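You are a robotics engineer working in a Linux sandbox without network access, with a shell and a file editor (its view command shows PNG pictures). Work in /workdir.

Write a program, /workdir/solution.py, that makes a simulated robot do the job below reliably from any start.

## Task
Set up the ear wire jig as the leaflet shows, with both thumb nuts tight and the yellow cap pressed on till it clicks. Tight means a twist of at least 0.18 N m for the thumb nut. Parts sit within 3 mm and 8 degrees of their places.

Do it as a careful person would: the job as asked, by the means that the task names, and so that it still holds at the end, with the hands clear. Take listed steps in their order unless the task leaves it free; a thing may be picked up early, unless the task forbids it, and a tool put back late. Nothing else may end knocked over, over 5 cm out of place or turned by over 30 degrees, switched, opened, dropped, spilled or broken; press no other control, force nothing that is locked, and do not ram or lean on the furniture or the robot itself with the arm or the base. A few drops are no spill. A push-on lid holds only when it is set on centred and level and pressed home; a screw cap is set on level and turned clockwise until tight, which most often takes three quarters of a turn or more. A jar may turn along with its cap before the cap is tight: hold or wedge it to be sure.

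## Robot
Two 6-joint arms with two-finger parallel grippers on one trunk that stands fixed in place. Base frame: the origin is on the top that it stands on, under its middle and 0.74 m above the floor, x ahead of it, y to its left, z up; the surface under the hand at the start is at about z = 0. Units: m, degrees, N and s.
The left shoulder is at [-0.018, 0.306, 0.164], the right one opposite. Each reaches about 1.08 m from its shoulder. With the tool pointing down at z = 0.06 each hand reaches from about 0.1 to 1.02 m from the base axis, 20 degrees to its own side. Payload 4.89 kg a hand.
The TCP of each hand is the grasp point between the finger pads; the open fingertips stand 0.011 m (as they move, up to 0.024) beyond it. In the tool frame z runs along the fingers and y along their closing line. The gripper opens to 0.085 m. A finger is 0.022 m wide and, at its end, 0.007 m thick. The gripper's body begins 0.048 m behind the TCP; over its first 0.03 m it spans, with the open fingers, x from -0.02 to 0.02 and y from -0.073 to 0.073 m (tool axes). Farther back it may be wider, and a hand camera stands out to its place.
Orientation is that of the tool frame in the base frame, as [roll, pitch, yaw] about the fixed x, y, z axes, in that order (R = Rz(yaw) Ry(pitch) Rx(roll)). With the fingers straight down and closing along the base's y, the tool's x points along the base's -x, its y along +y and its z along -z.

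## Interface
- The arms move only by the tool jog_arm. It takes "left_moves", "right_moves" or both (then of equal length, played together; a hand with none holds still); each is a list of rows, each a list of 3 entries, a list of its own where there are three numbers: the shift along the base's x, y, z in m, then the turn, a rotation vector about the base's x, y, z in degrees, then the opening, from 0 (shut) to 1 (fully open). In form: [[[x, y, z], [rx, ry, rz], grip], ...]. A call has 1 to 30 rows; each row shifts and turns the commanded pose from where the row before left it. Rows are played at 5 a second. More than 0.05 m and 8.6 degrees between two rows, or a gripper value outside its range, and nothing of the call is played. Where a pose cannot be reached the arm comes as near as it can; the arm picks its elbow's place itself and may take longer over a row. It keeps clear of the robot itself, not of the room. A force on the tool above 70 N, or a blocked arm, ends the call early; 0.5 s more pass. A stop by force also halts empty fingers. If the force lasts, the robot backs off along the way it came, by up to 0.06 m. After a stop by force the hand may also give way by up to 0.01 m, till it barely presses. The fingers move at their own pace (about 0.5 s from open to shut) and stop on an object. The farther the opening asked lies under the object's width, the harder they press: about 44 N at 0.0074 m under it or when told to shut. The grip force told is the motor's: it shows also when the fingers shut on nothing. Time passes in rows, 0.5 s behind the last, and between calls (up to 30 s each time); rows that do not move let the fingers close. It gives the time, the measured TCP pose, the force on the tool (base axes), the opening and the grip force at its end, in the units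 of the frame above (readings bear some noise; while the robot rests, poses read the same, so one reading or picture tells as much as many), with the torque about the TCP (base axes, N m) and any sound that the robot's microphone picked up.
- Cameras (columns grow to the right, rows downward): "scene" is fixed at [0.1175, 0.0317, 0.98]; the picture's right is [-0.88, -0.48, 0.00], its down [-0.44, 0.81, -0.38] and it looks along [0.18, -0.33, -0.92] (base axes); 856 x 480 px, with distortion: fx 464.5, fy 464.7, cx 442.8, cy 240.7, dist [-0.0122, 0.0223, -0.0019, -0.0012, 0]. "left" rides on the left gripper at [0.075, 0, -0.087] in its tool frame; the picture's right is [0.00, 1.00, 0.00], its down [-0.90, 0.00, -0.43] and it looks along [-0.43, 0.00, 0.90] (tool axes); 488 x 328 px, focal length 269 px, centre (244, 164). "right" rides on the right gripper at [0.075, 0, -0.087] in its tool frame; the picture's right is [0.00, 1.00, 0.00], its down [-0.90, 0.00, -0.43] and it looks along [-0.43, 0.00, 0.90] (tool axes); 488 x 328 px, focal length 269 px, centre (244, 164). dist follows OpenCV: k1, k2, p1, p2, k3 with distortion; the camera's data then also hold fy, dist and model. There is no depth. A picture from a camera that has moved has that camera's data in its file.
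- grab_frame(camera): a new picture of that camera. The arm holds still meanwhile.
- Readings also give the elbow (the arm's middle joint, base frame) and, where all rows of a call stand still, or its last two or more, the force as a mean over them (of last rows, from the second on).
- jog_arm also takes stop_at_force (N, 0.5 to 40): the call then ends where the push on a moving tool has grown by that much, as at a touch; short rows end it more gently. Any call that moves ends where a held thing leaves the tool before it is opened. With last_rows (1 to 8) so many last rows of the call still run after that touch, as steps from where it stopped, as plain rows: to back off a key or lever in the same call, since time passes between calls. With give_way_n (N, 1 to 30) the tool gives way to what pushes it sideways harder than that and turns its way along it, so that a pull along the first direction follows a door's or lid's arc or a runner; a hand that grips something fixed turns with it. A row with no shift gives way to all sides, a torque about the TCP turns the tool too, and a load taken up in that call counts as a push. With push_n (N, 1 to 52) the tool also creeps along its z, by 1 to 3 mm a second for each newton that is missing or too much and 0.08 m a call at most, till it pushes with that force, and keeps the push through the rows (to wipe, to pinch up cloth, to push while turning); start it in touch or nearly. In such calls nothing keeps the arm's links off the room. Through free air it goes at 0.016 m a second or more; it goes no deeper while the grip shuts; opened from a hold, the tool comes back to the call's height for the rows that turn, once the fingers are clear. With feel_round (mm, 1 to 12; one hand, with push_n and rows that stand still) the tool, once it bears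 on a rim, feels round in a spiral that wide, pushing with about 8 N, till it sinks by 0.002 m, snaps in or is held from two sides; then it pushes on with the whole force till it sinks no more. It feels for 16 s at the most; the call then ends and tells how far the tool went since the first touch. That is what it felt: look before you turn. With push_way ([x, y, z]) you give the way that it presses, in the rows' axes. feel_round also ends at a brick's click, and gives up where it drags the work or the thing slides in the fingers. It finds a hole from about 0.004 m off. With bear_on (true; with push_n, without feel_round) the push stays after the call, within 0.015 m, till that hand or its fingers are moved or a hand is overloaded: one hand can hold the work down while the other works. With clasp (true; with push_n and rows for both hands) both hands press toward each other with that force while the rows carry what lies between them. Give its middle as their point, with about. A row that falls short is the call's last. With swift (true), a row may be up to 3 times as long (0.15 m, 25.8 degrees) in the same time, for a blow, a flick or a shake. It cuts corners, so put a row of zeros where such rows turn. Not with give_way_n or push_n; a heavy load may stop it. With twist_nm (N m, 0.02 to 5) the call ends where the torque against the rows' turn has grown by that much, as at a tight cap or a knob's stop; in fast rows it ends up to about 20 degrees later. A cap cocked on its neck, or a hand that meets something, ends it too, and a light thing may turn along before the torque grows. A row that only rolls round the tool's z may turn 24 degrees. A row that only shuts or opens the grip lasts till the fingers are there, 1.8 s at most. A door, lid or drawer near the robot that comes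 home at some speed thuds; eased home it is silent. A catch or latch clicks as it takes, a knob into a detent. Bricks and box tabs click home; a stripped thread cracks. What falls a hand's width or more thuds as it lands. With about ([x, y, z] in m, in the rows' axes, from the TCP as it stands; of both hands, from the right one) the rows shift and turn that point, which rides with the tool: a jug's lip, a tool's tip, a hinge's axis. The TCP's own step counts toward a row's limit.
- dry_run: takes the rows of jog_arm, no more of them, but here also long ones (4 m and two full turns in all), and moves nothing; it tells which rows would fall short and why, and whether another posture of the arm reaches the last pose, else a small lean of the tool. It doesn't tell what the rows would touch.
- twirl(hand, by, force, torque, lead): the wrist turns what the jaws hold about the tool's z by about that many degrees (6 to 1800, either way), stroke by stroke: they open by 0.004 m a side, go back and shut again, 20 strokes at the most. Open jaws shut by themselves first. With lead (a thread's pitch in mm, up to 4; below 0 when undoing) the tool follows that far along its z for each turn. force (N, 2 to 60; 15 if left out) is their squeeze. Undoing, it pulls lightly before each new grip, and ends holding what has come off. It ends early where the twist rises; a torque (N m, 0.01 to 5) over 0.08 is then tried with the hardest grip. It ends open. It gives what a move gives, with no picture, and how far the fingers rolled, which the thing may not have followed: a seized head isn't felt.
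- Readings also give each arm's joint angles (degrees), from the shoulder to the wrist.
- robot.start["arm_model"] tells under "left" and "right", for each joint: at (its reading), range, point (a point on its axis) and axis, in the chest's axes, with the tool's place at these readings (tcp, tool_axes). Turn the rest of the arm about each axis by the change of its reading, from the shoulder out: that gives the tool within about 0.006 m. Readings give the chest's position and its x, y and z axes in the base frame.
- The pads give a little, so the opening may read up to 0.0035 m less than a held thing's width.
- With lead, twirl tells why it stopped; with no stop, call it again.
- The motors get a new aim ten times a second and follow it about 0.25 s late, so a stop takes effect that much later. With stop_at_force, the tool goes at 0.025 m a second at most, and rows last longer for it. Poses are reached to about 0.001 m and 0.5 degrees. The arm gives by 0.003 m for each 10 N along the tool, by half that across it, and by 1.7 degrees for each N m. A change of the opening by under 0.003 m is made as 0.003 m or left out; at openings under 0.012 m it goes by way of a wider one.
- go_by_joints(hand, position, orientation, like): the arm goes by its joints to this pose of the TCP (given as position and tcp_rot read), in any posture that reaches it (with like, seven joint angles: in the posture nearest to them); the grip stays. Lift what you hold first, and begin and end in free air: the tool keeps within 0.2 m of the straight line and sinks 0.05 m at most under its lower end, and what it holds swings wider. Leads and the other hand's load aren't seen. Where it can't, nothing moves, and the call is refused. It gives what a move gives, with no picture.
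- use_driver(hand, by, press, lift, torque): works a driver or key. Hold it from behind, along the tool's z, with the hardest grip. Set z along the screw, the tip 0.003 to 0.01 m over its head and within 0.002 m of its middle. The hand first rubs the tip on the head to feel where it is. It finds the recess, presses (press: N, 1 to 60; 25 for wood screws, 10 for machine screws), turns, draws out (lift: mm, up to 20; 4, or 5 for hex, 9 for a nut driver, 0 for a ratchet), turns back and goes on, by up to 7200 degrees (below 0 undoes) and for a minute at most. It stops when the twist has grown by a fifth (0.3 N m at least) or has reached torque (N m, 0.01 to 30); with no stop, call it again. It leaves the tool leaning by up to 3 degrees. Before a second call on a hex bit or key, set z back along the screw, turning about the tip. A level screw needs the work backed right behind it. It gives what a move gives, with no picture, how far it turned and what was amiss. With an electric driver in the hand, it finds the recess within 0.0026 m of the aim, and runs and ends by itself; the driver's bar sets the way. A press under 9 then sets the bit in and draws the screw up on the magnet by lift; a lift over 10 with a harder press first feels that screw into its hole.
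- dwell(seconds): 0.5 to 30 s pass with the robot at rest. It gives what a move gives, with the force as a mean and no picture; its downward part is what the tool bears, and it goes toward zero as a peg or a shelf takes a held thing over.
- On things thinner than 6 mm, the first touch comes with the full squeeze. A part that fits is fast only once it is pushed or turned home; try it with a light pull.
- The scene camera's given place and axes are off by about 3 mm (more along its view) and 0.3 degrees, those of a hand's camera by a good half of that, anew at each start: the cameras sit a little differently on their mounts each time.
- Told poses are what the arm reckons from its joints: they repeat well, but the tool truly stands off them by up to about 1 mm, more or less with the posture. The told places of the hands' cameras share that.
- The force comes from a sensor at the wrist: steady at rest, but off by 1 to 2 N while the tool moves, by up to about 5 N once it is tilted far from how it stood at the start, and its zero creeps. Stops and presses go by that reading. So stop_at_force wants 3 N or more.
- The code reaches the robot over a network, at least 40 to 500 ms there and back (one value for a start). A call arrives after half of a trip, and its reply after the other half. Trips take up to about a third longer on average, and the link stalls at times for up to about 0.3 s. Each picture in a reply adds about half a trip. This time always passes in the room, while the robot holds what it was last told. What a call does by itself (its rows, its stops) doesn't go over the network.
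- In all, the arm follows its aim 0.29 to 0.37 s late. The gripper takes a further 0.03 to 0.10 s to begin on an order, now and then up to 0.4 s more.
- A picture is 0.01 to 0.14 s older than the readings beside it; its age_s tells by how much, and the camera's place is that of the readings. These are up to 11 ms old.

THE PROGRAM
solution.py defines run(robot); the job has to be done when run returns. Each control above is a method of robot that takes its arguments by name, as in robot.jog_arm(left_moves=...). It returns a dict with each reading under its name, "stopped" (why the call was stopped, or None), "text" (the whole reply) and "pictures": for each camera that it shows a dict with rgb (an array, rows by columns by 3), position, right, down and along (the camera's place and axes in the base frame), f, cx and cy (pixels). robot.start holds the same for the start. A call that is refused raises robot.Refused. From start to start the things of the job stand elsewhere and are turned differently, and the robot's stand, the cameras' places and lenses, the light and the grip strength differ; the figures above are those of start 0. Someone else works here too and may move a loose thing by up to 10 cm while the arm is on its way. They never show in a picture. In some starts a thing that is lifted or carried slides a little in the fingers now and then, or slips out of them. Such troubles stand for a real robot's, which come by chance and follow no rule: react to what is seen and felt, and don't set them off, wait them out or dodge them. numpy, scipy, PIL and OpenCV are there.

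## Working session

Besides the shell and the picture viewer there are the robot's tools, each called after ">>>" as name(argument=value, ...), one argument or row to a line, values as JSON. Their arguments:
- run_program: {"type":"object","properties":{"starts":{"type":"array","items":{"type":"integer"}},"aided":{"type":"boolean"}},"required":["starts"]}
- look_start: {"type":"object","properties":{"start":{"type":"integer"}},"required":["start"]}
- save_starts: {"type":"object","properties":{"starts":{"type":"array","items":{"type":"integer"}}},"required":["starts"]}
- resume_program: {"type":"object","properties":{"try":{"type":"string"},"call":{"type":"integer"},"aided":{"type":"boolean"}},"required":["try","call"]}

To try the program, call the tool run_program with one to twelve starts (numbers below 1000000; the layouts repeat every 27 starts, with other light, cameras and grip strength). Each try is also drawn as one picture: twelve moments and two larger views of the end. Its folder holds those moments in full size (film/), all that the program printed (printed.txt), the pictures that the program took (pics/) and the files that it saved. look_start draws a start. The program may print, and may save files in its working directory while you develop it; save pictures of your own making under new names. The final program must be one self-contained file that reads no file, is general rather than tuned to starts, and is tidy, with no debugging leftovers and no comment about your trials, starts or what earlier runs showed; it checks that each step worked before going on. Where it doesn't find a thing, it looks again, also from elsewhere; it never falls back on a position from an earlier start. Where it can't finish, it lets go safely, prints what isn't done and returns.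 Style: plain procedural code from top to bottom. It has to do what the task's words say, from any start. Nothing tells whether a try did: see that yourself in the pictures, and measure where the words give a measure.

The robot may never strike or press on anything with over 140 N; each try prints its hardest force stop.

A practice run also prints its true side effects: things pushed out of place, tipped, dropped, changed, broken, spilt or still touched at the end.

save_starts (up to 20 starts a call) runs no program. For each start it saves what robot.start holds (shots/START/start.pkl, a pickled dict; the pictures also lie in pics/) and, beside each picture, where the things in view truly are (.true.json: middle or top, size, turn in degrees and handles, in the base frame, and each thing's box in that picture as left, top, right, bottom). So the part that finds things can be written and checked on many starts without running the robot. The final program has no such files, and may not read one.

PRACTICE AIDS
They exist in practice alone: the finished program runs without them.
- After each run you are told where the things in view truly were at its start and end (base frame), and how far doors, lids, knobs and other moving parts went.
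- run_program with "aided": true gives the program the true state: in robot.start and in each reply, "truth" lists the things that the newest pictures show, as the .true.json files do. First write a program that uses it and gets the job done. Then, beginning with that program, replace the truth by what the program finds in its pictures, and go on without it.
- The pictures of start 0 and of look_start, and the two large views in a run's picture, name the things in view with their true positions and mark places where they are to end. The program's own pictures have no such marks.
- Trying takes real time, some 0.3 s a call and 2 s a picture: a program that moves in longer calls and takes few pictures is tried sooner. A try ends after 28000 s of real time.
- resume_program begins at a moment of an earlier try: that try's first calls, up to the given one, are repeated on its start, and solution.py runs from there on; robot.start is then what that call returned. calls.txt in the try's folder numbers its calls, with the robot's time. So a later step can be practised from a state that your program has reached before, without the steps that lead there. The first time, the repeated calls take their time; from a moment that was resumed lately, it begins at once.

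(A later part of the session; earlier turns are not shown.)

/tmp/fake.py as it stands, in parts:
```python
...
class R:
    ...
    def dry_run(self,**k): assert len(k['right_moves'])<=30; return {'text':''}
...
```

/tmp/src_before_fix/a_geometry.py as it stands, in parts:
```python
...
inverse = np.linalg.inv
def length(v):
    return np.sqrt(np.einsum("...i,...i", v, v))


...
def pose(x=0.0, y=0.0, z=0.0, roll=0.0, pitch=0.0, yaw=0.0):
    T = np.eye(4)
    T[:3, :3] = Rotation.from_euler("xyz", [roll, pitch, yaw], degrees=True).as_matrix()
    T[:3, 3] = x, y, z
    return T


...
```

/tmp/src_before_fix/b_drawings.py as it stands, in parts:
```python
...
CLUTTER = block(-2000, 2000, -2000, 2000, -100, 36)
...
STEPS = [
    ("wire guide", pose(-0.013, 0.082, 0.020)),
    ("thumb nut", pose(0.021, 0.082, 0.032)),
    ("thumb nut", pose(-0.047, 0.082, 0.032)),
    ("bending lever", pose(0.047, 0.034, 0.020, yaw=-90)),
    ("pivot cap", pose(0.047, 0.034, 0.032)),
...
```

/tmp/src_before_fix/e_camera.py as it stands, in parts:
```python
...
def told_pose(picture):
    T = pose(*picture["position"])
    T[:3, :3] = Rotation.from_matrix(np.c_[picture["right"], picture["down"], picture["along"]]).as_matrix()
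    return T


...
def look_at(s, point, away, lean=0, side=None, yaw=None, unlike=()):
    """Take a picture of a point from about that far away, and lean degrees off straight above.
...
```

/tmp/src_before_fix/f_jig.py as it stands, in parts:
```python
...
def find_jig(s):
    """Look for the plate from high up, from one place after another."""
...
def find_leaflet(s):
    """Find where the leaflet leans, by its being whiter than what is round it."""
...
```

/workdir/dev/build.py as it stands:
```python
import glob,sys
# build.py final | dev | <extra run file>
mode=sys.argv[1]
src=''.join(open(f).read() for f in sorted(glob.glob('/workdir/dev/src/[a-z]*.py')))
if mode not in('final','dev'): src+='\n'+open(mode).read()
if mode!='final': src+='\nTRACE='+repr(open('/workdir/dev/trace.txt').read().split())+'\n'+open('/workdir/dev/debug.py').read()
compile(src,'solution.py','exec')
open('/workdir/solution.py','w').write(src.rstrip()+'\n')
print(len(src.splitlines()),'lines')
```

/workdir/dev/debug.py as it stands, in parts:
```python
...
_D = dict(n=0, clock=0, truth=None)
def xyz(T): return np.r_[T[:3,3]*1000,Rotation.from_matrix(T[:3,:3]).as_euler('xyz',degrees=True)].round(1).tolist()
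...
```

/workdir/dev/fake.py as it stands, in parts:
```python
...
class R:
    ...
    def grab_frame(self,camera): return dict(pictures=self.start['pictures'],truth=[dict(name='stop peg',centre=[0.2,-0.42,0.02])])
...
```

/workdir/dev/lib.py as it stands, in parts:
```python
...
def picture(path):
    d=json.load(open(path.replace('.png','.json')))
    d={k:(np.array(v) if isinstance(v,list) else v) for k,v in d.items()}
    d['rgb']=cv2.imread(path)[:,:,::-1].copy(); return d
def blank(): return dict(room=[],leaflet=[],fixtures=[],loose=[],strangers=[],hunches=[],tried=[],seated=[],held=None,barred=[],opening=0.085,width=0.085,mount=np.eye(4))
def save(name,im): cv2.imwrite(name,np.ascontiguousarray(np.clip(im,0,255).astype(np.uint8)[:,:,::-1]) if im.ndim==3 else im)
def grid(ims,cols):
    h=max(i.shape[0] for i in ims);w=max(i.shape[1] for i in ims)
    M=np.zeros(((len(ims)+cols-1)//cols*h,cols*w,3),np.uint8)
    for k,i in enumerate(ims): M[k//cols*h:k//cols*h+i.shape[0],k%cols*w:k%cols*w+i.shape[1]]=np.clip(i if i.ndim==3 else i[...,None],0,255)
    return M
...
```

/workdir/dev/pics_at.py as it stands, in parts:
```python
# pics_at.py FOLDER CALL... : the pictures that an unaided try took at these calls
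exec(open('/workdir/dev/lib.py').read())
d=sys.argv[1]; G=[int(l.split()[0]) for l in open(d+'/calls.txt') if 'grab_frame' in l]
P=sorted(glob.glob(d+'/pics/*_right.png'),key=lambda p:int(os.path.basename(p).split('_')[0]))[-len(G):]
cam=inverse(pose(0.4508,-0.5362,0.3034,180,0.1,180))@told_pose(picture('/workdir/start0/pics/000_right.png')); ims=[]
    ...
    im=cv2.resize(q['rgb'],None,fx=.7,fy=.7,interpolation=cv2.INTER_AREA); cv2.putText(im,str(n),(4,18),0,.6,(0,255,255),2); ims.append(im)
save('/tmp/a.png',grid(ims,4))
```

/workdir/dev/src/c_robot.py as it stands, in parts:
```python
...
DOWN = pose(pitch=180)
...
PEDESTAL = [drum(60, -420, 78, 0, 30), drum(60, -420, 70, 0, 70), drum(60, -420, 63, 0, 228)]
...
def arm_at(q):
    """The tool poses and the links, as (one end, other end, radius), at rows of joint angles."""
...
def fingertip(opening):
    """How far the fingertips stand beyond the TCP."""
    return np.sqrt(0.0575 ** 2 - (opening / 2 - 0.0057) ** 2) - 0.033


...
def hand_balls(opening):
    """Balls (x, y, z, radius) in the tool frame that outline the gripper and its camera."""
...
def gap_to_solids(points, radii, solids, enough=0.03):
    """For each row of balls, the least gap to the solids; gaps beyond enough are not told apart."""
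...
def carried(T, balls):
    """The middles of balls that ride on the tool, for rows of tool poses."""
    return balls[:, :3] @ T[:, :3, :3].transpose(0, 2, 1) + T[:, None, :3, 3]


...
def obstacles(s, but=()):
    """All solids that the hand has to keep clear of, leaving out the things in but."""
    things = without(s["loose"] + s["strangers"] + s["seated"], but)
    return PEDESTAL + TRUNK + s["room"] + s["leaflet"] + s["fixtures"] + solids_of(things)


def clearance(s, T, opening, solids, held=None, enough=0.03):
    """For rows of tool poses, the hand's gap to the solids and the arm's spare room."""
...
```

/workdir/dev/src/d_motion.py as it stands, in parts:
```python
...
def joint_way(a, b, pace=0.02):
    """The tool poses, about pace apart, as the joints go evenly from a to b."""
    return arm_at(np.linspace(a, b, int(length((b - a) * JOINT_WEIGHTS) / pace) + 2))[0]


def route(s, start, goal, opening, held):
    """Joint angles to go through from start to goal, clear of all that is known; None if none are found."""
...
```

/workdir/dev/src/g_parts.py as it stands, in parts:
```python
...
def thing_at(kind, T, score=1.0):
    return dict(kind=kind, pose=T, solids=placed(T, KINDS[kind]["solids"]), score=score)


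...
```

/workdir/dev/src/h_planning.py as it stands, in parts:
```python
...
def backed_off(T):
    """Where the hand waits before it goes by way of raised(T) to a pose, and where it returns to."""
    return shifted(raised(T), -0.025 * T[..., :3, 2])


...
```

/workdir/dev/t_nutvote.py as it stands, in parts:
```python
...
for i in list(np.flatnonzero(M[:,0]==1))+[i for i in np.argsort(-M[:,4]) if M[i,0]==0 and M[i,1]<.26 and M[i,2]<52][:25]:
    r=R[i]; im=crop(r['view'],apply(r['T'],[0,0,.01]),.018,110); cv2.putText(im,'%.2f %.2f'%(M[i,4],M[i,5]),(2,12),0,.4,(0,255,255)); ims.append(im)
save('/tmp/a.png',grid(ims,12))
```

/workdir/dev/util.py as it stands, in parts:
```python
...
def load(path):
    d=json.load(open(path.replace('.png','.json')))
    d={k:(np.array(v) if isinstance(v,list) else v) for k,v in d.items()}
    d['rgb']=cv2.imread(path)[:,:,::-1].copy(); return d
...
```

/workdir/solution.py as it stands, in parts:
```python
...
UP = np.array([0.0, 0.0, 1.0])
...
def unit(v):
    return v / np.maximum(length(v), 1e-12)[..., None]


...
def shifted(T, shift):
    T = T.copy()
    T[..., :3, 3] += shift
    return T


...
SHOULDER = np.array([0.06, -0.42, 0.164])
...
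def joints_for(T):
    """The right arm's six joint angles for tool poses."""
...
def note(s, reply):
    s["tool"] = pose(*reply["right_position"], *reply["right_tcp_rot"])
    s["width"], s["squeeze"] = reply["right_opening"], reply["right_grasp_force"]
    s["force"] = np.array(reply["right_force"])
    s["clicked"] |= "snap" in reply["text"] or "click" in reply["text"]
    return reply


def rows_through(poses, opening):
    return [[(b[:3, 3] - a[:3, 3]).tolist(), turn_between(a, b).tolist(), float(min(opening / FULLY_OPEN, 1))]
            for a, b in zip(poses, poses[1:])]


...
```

```bash
cd /workdir; cat > dev/probe.py <<'E'
def run(robot):
    r = robot.start
    print([l for l in r['text'].split('\n') if not l.startswith(('left_','chest'))])
    s = dict(robot=robot, clicked=False, opening=0, barred=[])
    note(s, robot.dwell(seconds=2)); s['aim']=s['tool']
    print(xyz(s['tool']), np.degrees(joints_for(s['tool'])).round(1))
    out = unit((s['tool'][:3,3]-SHOULDER)*[1,1,0])
    for name, d in dict(up=UP, out=out, inn=-out, back=-s['tool'][:3,2], down=-UP).items():
        print(name, robot.dry_run(right_moves=rows_through([s['aim'], shifted(s['aim'], .02*d)], 0))['text'][-220:])
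E
python dev/build.py dev/probe.py; sed -n '/^def look_at/,/^def [a-z]*(/p' dev/src/*.py | head -50; sed -n '/^def find(/,/^# ---/p' dev/src/g_*
```

```text
1992 lines
def look_at(s, point, away, lean=0, side=None, yaw=None, unlike=()):
    """Take a picture of a point from about that far away, and lean degrees off straight above.

    Where it can, the camera stands on the given side of the point (a bearing in degrees), with the
    tool at the given yaw, and sees the point from another direction than the views in unlike did.
    """
    stands = [(0, 0)] + list(itertools.product((15, 28, 40), range(0, 360, 30)))
    leans, sides, yaws, aways = np.array([(*stand, turn, away * more) for stand in stands
                                          for turn in range(0, 360, 30) for more in (1, 1.3)]).T
    bearing = np.radians(sides)
    tipped = Rotation.from_rotvec(leans[:, None] * np.c_[-np.sin(bearing), np.cos(bearing), 0 * bearing], degrees=True)
    toward = tipped.apply(UP)
    T = np.tile(np.eye(4), (len(leans), 1, 1))
    T[:, :3, :3] = (tipped * Rotation.from_euler("yz", np.c_[0 * yaws + 199, yaws], degrees=True)).as_matrix()
    T[:, :3, 3] = point + aways[:, None] * toward - T[:, :3, :3] @ CAMERA_AT
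    cost = length((joints_for(T) - joints_for(s["aim"])) * JOINT_WEIGHTS)
    cost += np.abs(leans - lean) / 25 + 3 * (aways / away - 1)
    for wanted, offered in ((side, sides), (yaw, yaws)):
        if wanted is not None:
            cost += np.abs((offered - wanted + 180) % 360 - 180) / 30
    for view in unlike:
        cost += np.maximum(0, 1 - angle_between(toward, view["eye"][:3, 3] - point) / 35) * 4
    screens = PEDESTAL + TRUNK + s["room"][1:] + s["leaflet"]
    for spot in apply(pose(*point), [(0, 0, 0), (0.02, 0, 0), (-0.02, 0, 0), (0, 0.02, 0), (0, -0.02, 0)]):
        cost += first_hit(screens, spot, toward) < aways
    for some in np.array_split(np.argsort(cost), 15):
        hand, arm = clearance(s, T[some], max(s["opening"], s["width"]), obstacles(s) + [CLUTTER], s["held"])
        for i in some[(hand > 0.02) & (arm > 0.008)][:8]:
            if first_hit(arm_solids(T[i]), point, toward[i:i + 1])[0] > aways[i] and travel(s, T[i]):
                return snap(s)
    raise NoWay("there is no way to get a look")


def outline(solids, bores, eye, spacing=0.002):
def find(s, kind):
    """A loose part of a kind, freshly seen from close by.  The longer the search, the less sure it has to be."""
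    def turn(thing):
        on_the_jig = distance(s["fixtures"][0], middle_of(thing)) < 0.025
        return -trust(s, thing) - (on_the_jig and trust(s, thing) > 0.7)

    ever = []
    for least in (0.69, 0.65, 0.61, 0.57, 0.54):
        lately = []
        for looks_left in range(8, -1, -1):
            things = sorted((thing for thing in s["loose"] if thing["kind"] == kind), key=turn)
            leads = [thing for thing in things if not among(thing, lately)]
            for thing in without(things, leads):
                if trust(s, thing) > (0.75 if leads and looks_left else least):
                    return thing
            leads += sorted((thing for thing in s["loose"] + s["hunches"] if colour_of(thing) == KINDS[kind]["colour"]
                             and 0.2 < trust(s, thing) < 0.75 and not among(thing, ever)), key=turn)
            if not leads or not looks_left:
                break
            lately.append(middle_of(leads[0]))
            ever.append(middle_of(leads[0]))
            leads[0]["score"] = min(leads[0]["score"], 0.5)
            with contextlib.suppress(NoWay):
                examine(s, leads[0], kind)
        survey(s)
    raise Lost(f"no {kind} was found")
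```

>>> resume_program(
  try="056_start280",
  call=768,
  aided=true,
)

```text
start 280: the program ran to its end; ended at 1880 s after 6 calls; force stops 0; side effects: none; picture: runs/057_start280/film.png
truly, at the start (base frame, m): large former middle [0.504, -0.766, 0.017], turned -147.0 degrees; small former middle [0.225, -0.661, 0.017], turned 154.0 degrees; stop peg middle [0.314, -0.847, 0.017], turned -120.0 degrees; stop peg middle [0.138, -0.834, 0.017], turned 121.0 degrees; stop peg middle [0.446, -0.641, 0.017], turned -85.0 degrees; wire guide middle [0.179, -0.489, 0.006], turned 119.0 degrees; bending lever middle [0.459, -0.495, 0.013], turned -102.0 degrees; nylon roller middle [0.487, -0.313, 0.007], turned -110.0 degrees; thumb nut middle [0.368, -0.203, 0.008], turned -138.0 degrees; thumb nut middle [0.332, -0.313, 0.008], turned 162.0 degrees; pivot cap middle [0.276, -0.333, 0.008], turned -1.0 degrees; ladybird head middle [0.427, -0.075, 0.006], turned -90.0 degrees; right wing case middle [0.312, -0.063, 0.006], turned -90.0 degrees; ladybird collar middle [0.426, 0.03, 0.006], turned -90.0 degrees; ladybird eye middle [0.491, -0.044, 0.007], turned 90.0 degrees; left wing case middle [0.312, 0.033, 0.006], turned -90.0 degrees
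truly, at the end (base frame, m): stop peg middle [0.161, -0.821, 0.006], turned -149.0 degrees; wire guide middle [0.317, -0.398, 0.026], turned 90.0 degrees; bending lever middle [0.377, -0.522, 0.033], turned -90.0 degrees; nylon roller middle [0.378, -0.491, 0.039], turned -140.0 degrees; thumb nut middle [0.283, -0.398, 0.039], turned 152.0 degrees; thumb nut middle [0.351, -0.398, 0.039], turned 160.0 degrees; pivot cap middle [0.377, -0.446, 0.04], turned 29.0 degrees
['clock: 1877.1', 'right_position: [0.1701, -0.7898, 0.0624]', 'right_tcp_rot: [179.6, 44.9, 74.6]', 'right_force: [-2.9, 0.2, 0.2]', 'right_moment: [-0.01, -0.33, 0.29]', 'right_opening: 0.0', 'right_grasp_force: 21.9', 'right_joint angles: [-84.6, 22.3, 0.0, 160.1, 225.5, 104.1, 15.0]', 'right_elbow: [0.082, -0.58, 0.557]', "right hand out of reach, approached as far as the arm can: row 5 (row 5: the arm would meet the robot's body; short by 0.005 m and 0.0 degrees)", "right joints allow a turn about the tool's z of: [160.0, -190.0]", 'head pan, tilt: [-39.1, 44.8]']
[170.0, -789.8, 62.3, 179.6, 44.9, 74.6] [-84.7  22.4 160.1 225.5 104.1  15. ]
up right hand would fall short: row 1 (row 1: the arm would meet the robot's body; short by 0.016 m and 0.0 degrees; another posture of the arm reaches the last pose)
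out every row is in reach
inn right hand would fall short: row 1 (row 1: the arm would meet the robot's body; short by 0.02 m and 0.0 degrees; another posture of the arm reaches the last pose)
back right hand would fall short: row 1 (row 1: the arm would meet the robot's body; short by 0.02 m and 0.0 degrees; another posture of the arm reaches the last pose)
down every row is in reach
```

```bash
cd /workdir && cat dev/lib.py | head -40; python - <<'E'
exec(open('dev/lib.py').read())
d='runs/056_start272'
P=sorted(glob.glob(d+'/pics/*_right.png'),key=lambda p:int(os.path.basename(p).split('_')[0]))
print(len(P))
sel=P[-72:]
ims=[]
for p in sel[::2]:
    q=picture(p); im=np.ascontiguousarray(cv2.resize(q['rgb'],(244,164)))
    e=told_pose(q); a=e[:3,2]; hit=e[:3,3]-a*e[2,3]/a[2]
    cv2.putText(im,os.path.basename(p).split('_')[0]+' %.2f %.2f'%tuple(hit[:2]),(4,14),0,.45,(0,255,255),1); ims.append(im)
save('/tmp/a.png',grid(ims,6))
E
```

```text
# loads the solution's sources into the caller's namespace, plus helpers to load saved pictures as views
import glob,pickle,json,os,sys,time
for _f in sorted(glob.glob('/workdir/dev/src/[a-y]*.py')): exec(compile(open(_f).read(),_f,'exec'))
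np.set_printoptions(suppress=True,precision=4,linewidth=160)
def picture(path):
    d=json.load(open(path.replace('.png','.json')))
    d={k:(np.array(v) if isinstance(v,list) else v) for k,v in d.items()}
    d['rgb']=cv2.imread(path)[:,:,::-1].copy(); return d
def blank(): return dict(room=[],leaflet=[],fixtures=[],loose=[],strangers=[],hunches=[],tried=[],seated=[],held=None,barred=[],opening=0.085,width=0.085,mount=np.eye(4))
def save(name,im): cv2.imwrite(name,np.ascontiguousarray(np.clip(im,0,255).astype(np.uint8)[:,:,::-1]) if im.ndim==3 else im)
def grid(ims,cols):
    h=max(i.shape[0] for i in ims);w=max(i.shape[1] for i in ims)
    M=np.zeros(((len(ims)+cols-1)//cols*h,cols*w,3),np.uint8)
    for k,i in enumerate(ims): M[k//cols*h:k//cols*h+i.shape[0],k%cols*w:k%cols*w+i.shape[1]]=np.clip(i if i.ndim==3 else i[...,None],0,255)
    return M
def xyz(T): return np.r_[T[:3,3]*1000,Rotation.from_matrix(T[:3,:3]).as_euler('xyz',degrees=True)].round(1)
OFFY=[0,-.05,-.3,0,-.3,0,0,0,-.1,-.3,-.2,-.2,0,-.15,0,-.1,0,-.2,-.3,-.05,0,-.2,-.35,-.05,0,-.2,0]
def off(s): return np.array([-.05 if s%27 in (15,22) else 0,OFFY[s%27],0])
def raw_run(folder): return sum((pickle.load(open(f,'rb')) for f in sorted(glob.glob(folder+'/views*.pkl'))),[])
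def load_run(folder):
    L=raw_run(folder)
    for v in L: v['picture']['rgb']=cv2.imdecode(v['picture']['rgb'],1); v['s'].setdefault('camera',inverse(L[0]['s']['tool'])@told_pose(L[0]['picture']))
    return L
def true_things(tr):
    if isinstance(tr,dict): tr=tr.get('things') or sum([x['things'] if isinstance(x,dict) else x for x in tr.values()],[])
    return tr or []
DATA=sorted(glob.glob('/workdir/runs/01[1-3]_start*'),key=lambda f:int(f.split('start')[1])%27)
def dataset(folder):
    """state, views (calibrated), merged truth"""
    L=load_run(folder); s=blank(); s.update(L[-1]['s']); set_jig(s,s['jig']); s.setdefault('camera',inverse(L[3]['s']['tool'])@told_pose(L[3]['picture'])); views=[]; T={}
    for v in L:
        w=make_view(dict(s,tool=v['s']['tool'],width=v['s']['width']),v['picture']); w['n']=v['n']; w['truth']=true_things(v['truth']); views.append(w)
        for t in w['truth']:
            if not any(u['name']==t['name'] and length(np.array(u['centre'])-t['centre'])<0.004 for u in T.values()): T[len(T)]=t
    return s,views,list(T.values())
def crop(v,p,r=0.03,n=160,things=(),image=None):
    rr=r/((p-v['eye'][:3,3])@v['eye'][:3,2])*v['f'];y,x=np.mgrid[-rr:rr:n*1j,-rr:rr:n*1j];c=pixels(v,p)
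    im=np.clip(sample(v['image'] if image is None else image,c+np.dstack([x,y]),cv2.INTER_CUBIC),0,255)
    if image is None: im=np.clip(im*150/max(60,np.median(im)),0,255)
    im=np.ascontiguousarray(im.astype(np.uint8))
203
```

View /tmp/a.png

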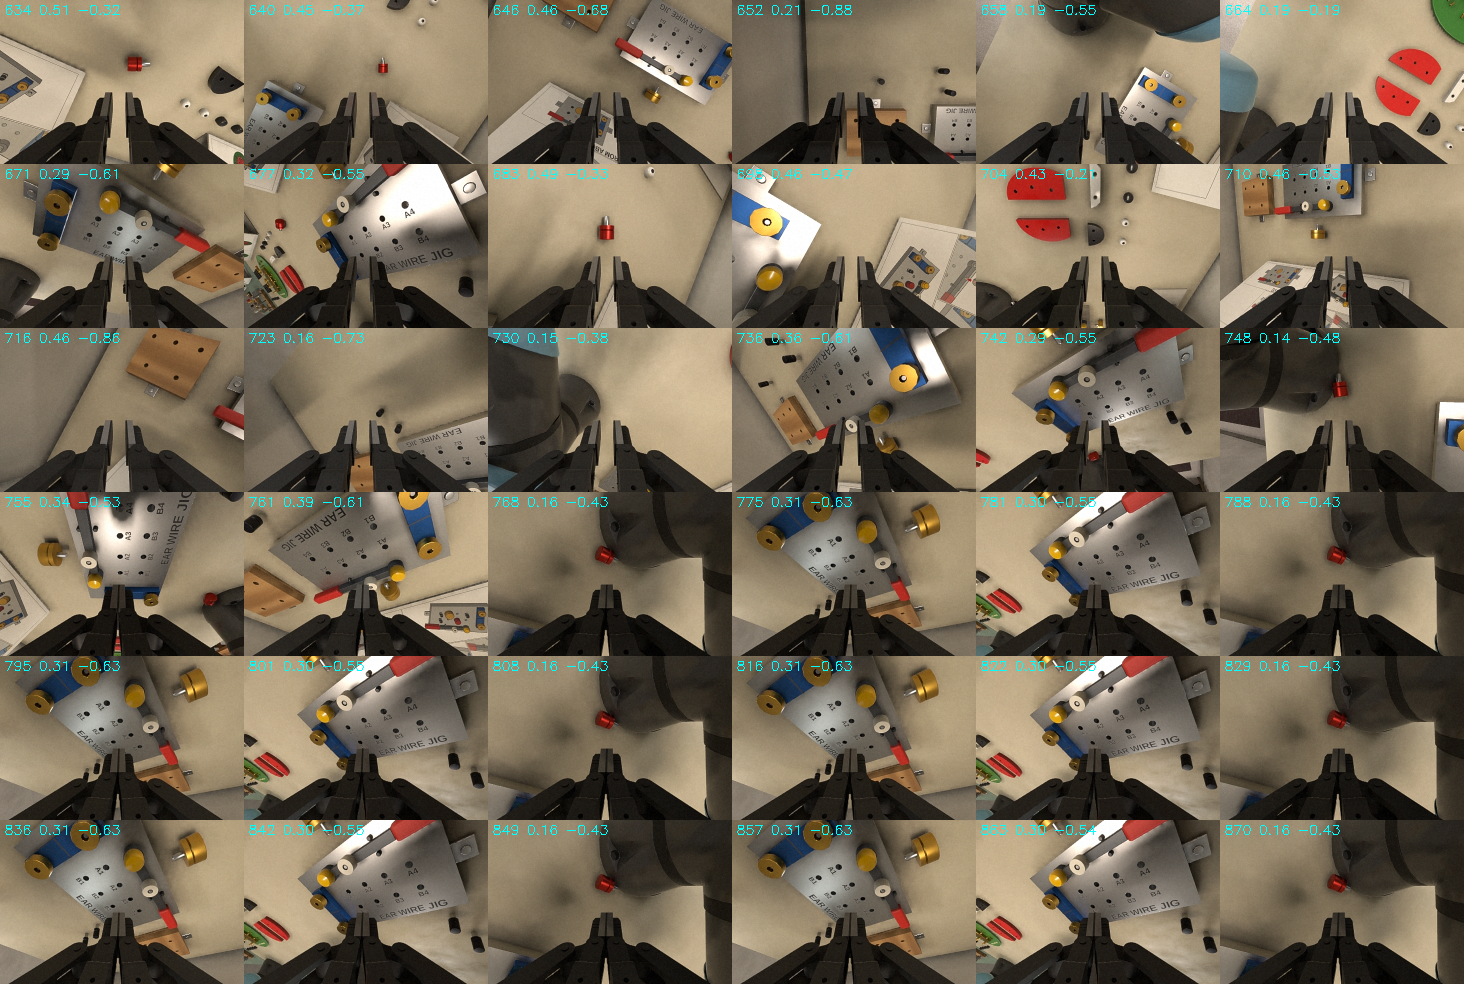

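```bash
cd /workdir; cat > dev/probe.py <<'E'
def run(robot):
    s = dict(robot=robot, room=[], leaflet=[], fixtures=[], loose=[], strangers=[], hunches=[], seated=[],
             barred=[], tried=[], held=None, clicked=False, opening=0, mount=np.eye(4), turns=itertools.count())
    note(s, robot.dwell(seconds=0.5))
    s["aim"], s["camera"] = s["tool"], inverse(s["tool"]) @ told_pose(robot.grab_frame(camera='right')["pictures"]["right"])
    find_jig(s); find_leaflet(s)
    look_at(s, np.array([.15,-.44,0]), .2, 28)
    tr=_D['truth']; tr = tr if isinstance(tr,list) else tr.get('things') or sum([x['things'] if isinstance(x,dict) else x for x in tr.values()],[])
    print([t for t in tr if t['name']=='small former'])
    base = SHOULDER*[1,1,0]
    def ok(T, opening):
        far = shifted(T, 0.06*unit((T[:3,3]-SHOULDER)*[1,1,0]) + 0.03*UP)
        way = list(joint_way(joints_for(s['aim']), joints_for(far), 0.06))[1:] + [T]
        t = robot._r.dry_run(right_moves=rows_through([s['aim'], *way], opening))['text']
        return 'would fall' not in t
    for opening, yaw in ((0,0),(0,180),(0,90),(.039,0),(.039,180),(.03,90)):
        for bearing, z in ((-15,.003),(-15,.02),(40,.003)):
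            row=[]
            for tilt in (15,30,45,60):
                def at(r):
                    T = pose(*base, yaw=bearing) @ pose(r, 0, 0, pitch=tilt) @ pose(z=fingertip(opening), yaw=yaw) @ DOWN
                    P = carried(T[None], hand_balls(opening))[0]
                    return shifted(T, (z - P[:,2].min())*UP), P
                lo, hi = .05, .16
                if not ok(at(hi)[0], opening): row.append('  -     '); continue
                for _ in range(6):
                    mid=(lo+hi)/2
                    if ok(at(mid)[0], opening): hi=mid
                    else: lo=mid
                T,_=at(hi); B=hand_balls(opening); P=carried(T[None],B)
                row.append('%3.0f/%3.0f' % (1000*(length(P[0,:,:2]-base[:2])-B[:,3]).min(), 1000*gap_to_solids(P,B[:,3],PEDESTAL,.1)[0]))
            print(opening, yaw, bearing, z, *row)
E
python dev/build.py dev/probe.py
```

```text
2015 lines
```

>>> resume_program(
  try="056_start272",
  call=827,
  aided=true,
)

```text
start 272: the program ran to its end; ended at 1701 s after 455 calls; force stops 0; side effects: none; picture: runs/058_start272/film.png
truly, at the start (base frame, m): large former middle [0.433, -0.58, 0.017], turned 89.0 degrees; small former middle [0.453, -0.821, 0.017], turned -54.0 degrees; stop peg middle [0.182, -0.683, 0.017], turned 67.0 degrees; stop peg middle [0.204, -0.818, 0.017], turned 86.0 degrees; stop peg middle [0.229, -0.666, 0.017], turned 124.0 degrees; bending lever middle [0.136, -0.258, 0.013], turned 176.0 degrees; nylon roller middle [0.419, -0.418, 0.007], turned -135.0 degrees; thumb nut middle [0.347, -0.406, 0.008], turned 162.0 degrees; pivot cap middle [0.209, -0.614, 0.008], turned 147.0 degrees; ladybird collar middle [0.427, -0.07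, 0.006], turned -90.0 degrees; left wing case middle [0.312, -0.067, 0.006], turned -90.0 degrees; ladybird spot middle [0.491, -0.04, 0.007], turned 90.0 degrees; ladybird spot middle [0.491, -0.092, 0.007], turned 90.0 degrees; right wing case middle [0.312, -0.163, 0.006], turned -90.0 degrees; ladybird head middle [0.427, -0.175, 0.006], turned -90.0 degrees; ladybird eye middle [0.491, -0.144, 0.007], turned 90.0 degrees
truly, at the end (base frame, m): small former middle [0.142, -0.449, 0.011], turned -170.0 degrees; wire guide middle [0.317, -0.498, 0.026], turned -90.0 degrees; nylon roller middle [0.378, -0.591, 0.039], turned -156.0 degrees; thumb nut middle [0.283, -0.498, 0.039], turned 130.0 degrees; thumb nut middle [0.351, -0.498, 0.039], turned 161.0 degrees; right wing case middle [0.312, -0.163, 0.006], turned -90.0 degrees; ladybird head middle [0.427, -0.175, 0.006], turned -90.0 degrees; ladybird eye middle [0.491, -0.194, 0.007], turned 90.0 degrees; left wing case middle [0.312, -0.067, 0.006], turned -90.0 degrees; leaflet middle [0.623, -0.587, 0.133], turned -89.0 degrees; ladybird eye middle [0.491, -0.144, 0.007], turned 90.0 degrees
[{'name': 'small former', 'centre': [0.142, -0.449, 0.011], 'size': [0.022, 0.022, 0.034], 'yaw': -170.0, 'tilt': 90, 'foot_top_z': [-0.002, 0.024]}]
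0 0 -15 0.003   -       78/ 15  89/ 11  86/  8
0 0 -15 0.02  83/ 20  80/ 17 102/ 25 103/ 27
0 0 40 0.003   -       78/ 15  87/  9  84/  6
0 180 -15 0.003   -       92/ 14  89/ 11  86/  8
0 180 -15 0.02 121/ 58 101/ 23 102/ 25 101/ 25
0 180 40 0.003   -       90/ 12  87/  9  84/  6
0 90 -15 0.003   -       95/ 21  91/ 13  87/  9
0 90 -15 0.02 106/ 43  97/ 24 100/ 22 100/ 22
0 90 40 0.003   -       94/ 20  89/ 11  86/  8
0.039 0 -15 0.003   -       79/ 16  91/ 13  88/ 10
0.039 0 -15 0.02  82/ 19  81/ 18 106/ 28 105/ 28
0.039 0 40 0.003   -       79/ 16  89/ 11  86/  8
0.039 180 -15 0.003   -       94/ 16  91/ 13  88/ 10
0.039 180 -15 0.02 123/ 60 103/ 25 104/ 27 105/ 28
0.039 180 40 0.003   -       91/ 13  89/ 11  86/  8
0.03 90 -15 0.003 117/ 53  86/  9  89/ 12  92/ 19
0.03 90 -15 0.02  99/ 36  88/ 17  89/ 19  94/ 24
0.03 90 40 0.003 117/ 53  85/  7  87/ 11  90/ 17
```

```bash
cd /workdir && cat > dev/t_stuck.py <<'E'
exec(open('dev/lib.py').read())
S=pickle.load(open('dev/truth27.pkl','rb'))
s=blank(); s.update(S[280%27][0]); s['loose']=[]; s['strangers']=[]; s['held']=None
s['seated']=[thing_at(k,s['jig']@T) for k,T in STEPS[:10]]
here=pose(.17,-.7898,.0623,179.6,44.9,74.6)
print('gaps',clearance(s,here[None],0,obstacles(s)+[CLUTTER]))
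goals=[pose(0.3,-0.25,0.4)@DOWN, pose(.35,-.55,.15)@DOWN, pose(.35,-.55,.15,yaw=-90)@DOWN]
for name,b in (('none',[]),('one',[shifted(here,-.005*here[:3,2])]),('two',[shifted(here,-.005*here[:3,2]),backed_off(here)])):
    s['barred']=[joints_for(T) for T in b]
    print(name,[ (r:=route(s,here,g,0,None)) is not None and [xyz(T)[:3].tolist() for T in arm_at(r)[0][1:2]] for g in goals])
s['barred']=[]
out=unit((here[:3,3]-SHOULDER)*[1,1,0]); side=np.cross(UP,out)
for n,d in dict(out=out,up=UP,side=side,upout=unit(UP+out)).items():
    print(n,np.array(clearance(s,np.array([shifted(here,k*d) for k in (.01,.02,.04,.08)]),0,obstacles(s)+[CLUTTER])).round(4).tolist())
E
python dev/t_stuck.py; grep -c . runs/056_start271/calls.txt; awk '{t=$2; if (t-p>25) print p, $0; p=t}' runs/056_start271/calls.txt | head -70 | awk '{printf "%s:%s:%s ", $2,$3,$5}'
```

```text
gaps (array([0.0013]), array([-0.0002]))
none [[[463.5, -652.7, 142.3]], [[277.7, -738.5, 142.3]], [[277.7, -738.5, 142.3]]]
one [[[463.5, -652.7, 262.3]], [[412.4, -724.6, 142.3]], [[412.4, -724.6, 142.3]]]
two [[[463.5, -652.7, 262.3]], [[412.4, -724.6, 142.3]], [[412.4, -724.6, 142.3]]]
out [[0.0013, 0.0013, 0.0013, 0.0], [0.0093, 0.0192, 0.004, -0.03]]
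up [[0.0113, 0.0213, 0.03, 0.03], [-0.0004, -0.0004, 0.0005, 0.012]]
side [[0.0013, 0.0013, 0.0013, 0.0013], [0.0024, 0.0059, 0.0136, 0.0233]]
upout [[0.0084, 0.0155, 0.0296, 0.03], [0.0058, 0.0127, 0.0207, -0.0113]]
1773
116:232.7:twirl 122:294.2:twirl 128:350.9:twirl 185:492.1:twirl 191:553.5:twirl 197:612.0:twirl 404:982.8:dry_run 531:1242.5:dry_run 635:1484.8:dry_run 661:1573.2:dry_run 760:1893.0:dry_run 790:1950.8:dry_run 814:2037.9:dwell 876:2203.4:dry_run 900:2281.0:dry_run 981:2487.1:dry_run 1066:2731.0:dry_run 1090:2828.1:dry_run 1152:3007.2:dry_run 1208:3133.7:dry_run 1220:3184.2:dry_run 1256:3305.2:dry_run 1268:3358.7:dry_run 1323:3475.0:dry_run 1335:3531.0:dwell 1372:3648.2:dry_run 1408:3752.9:dry_run 1487:3926.5:dry_run 1512:4020.7:dry_run 1629:4319.8:dry_run 1641:4373.5:dry_run 
```

```bash
cd /workdir && sed -i 's/-\.005\*here/-.0175*here/g' dev/t_stuck.py && python dev/t_stuck.py | sed -n 2,4p; python - <<'E'
exec(open('dev/lib.py').read())
d='runs/056_start271'
P=sorted(glob.glob(d+'/pics/*_right.png'),key=lambda p:int(os.path.basename(p).split('_')[0]))
ims=[]
for p in P:
    n=int(os.path.basename(p).split('_')[0])
    if n<400: continue
    j=json.load(open(p.replace('.png','.json')))
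    e=told_pose({k:(np.array(v) if isinstance(v,list) else v) for k,v in j.items()})
    tcp=e[:3,3]+ 0.1106*e[:3,2]+0.030*e[:3,1]
    if tcp[2]>0.092: continue
    q=picture(p); im=np.ascontiguousarray(cv2.resize(q['rgb'][40:280,100:388],(168,140)))
    cv2.putText(im,str(n)+' %.2f %.2f'%tuple(tcp[:2]),(4,14),0,.45,(0,255,255),1); ims.append(im)
print(len(ims))
save('/tmp/a.png',grid(ims[:64],8))
E
```

```text
none [[[463.5, -652.7, 142.3]], [[277.7, -738.5, 142.3]], [[277.7, -738.5, 142.3]]]
one [False, False, False]
two [False, False, False]
78
```

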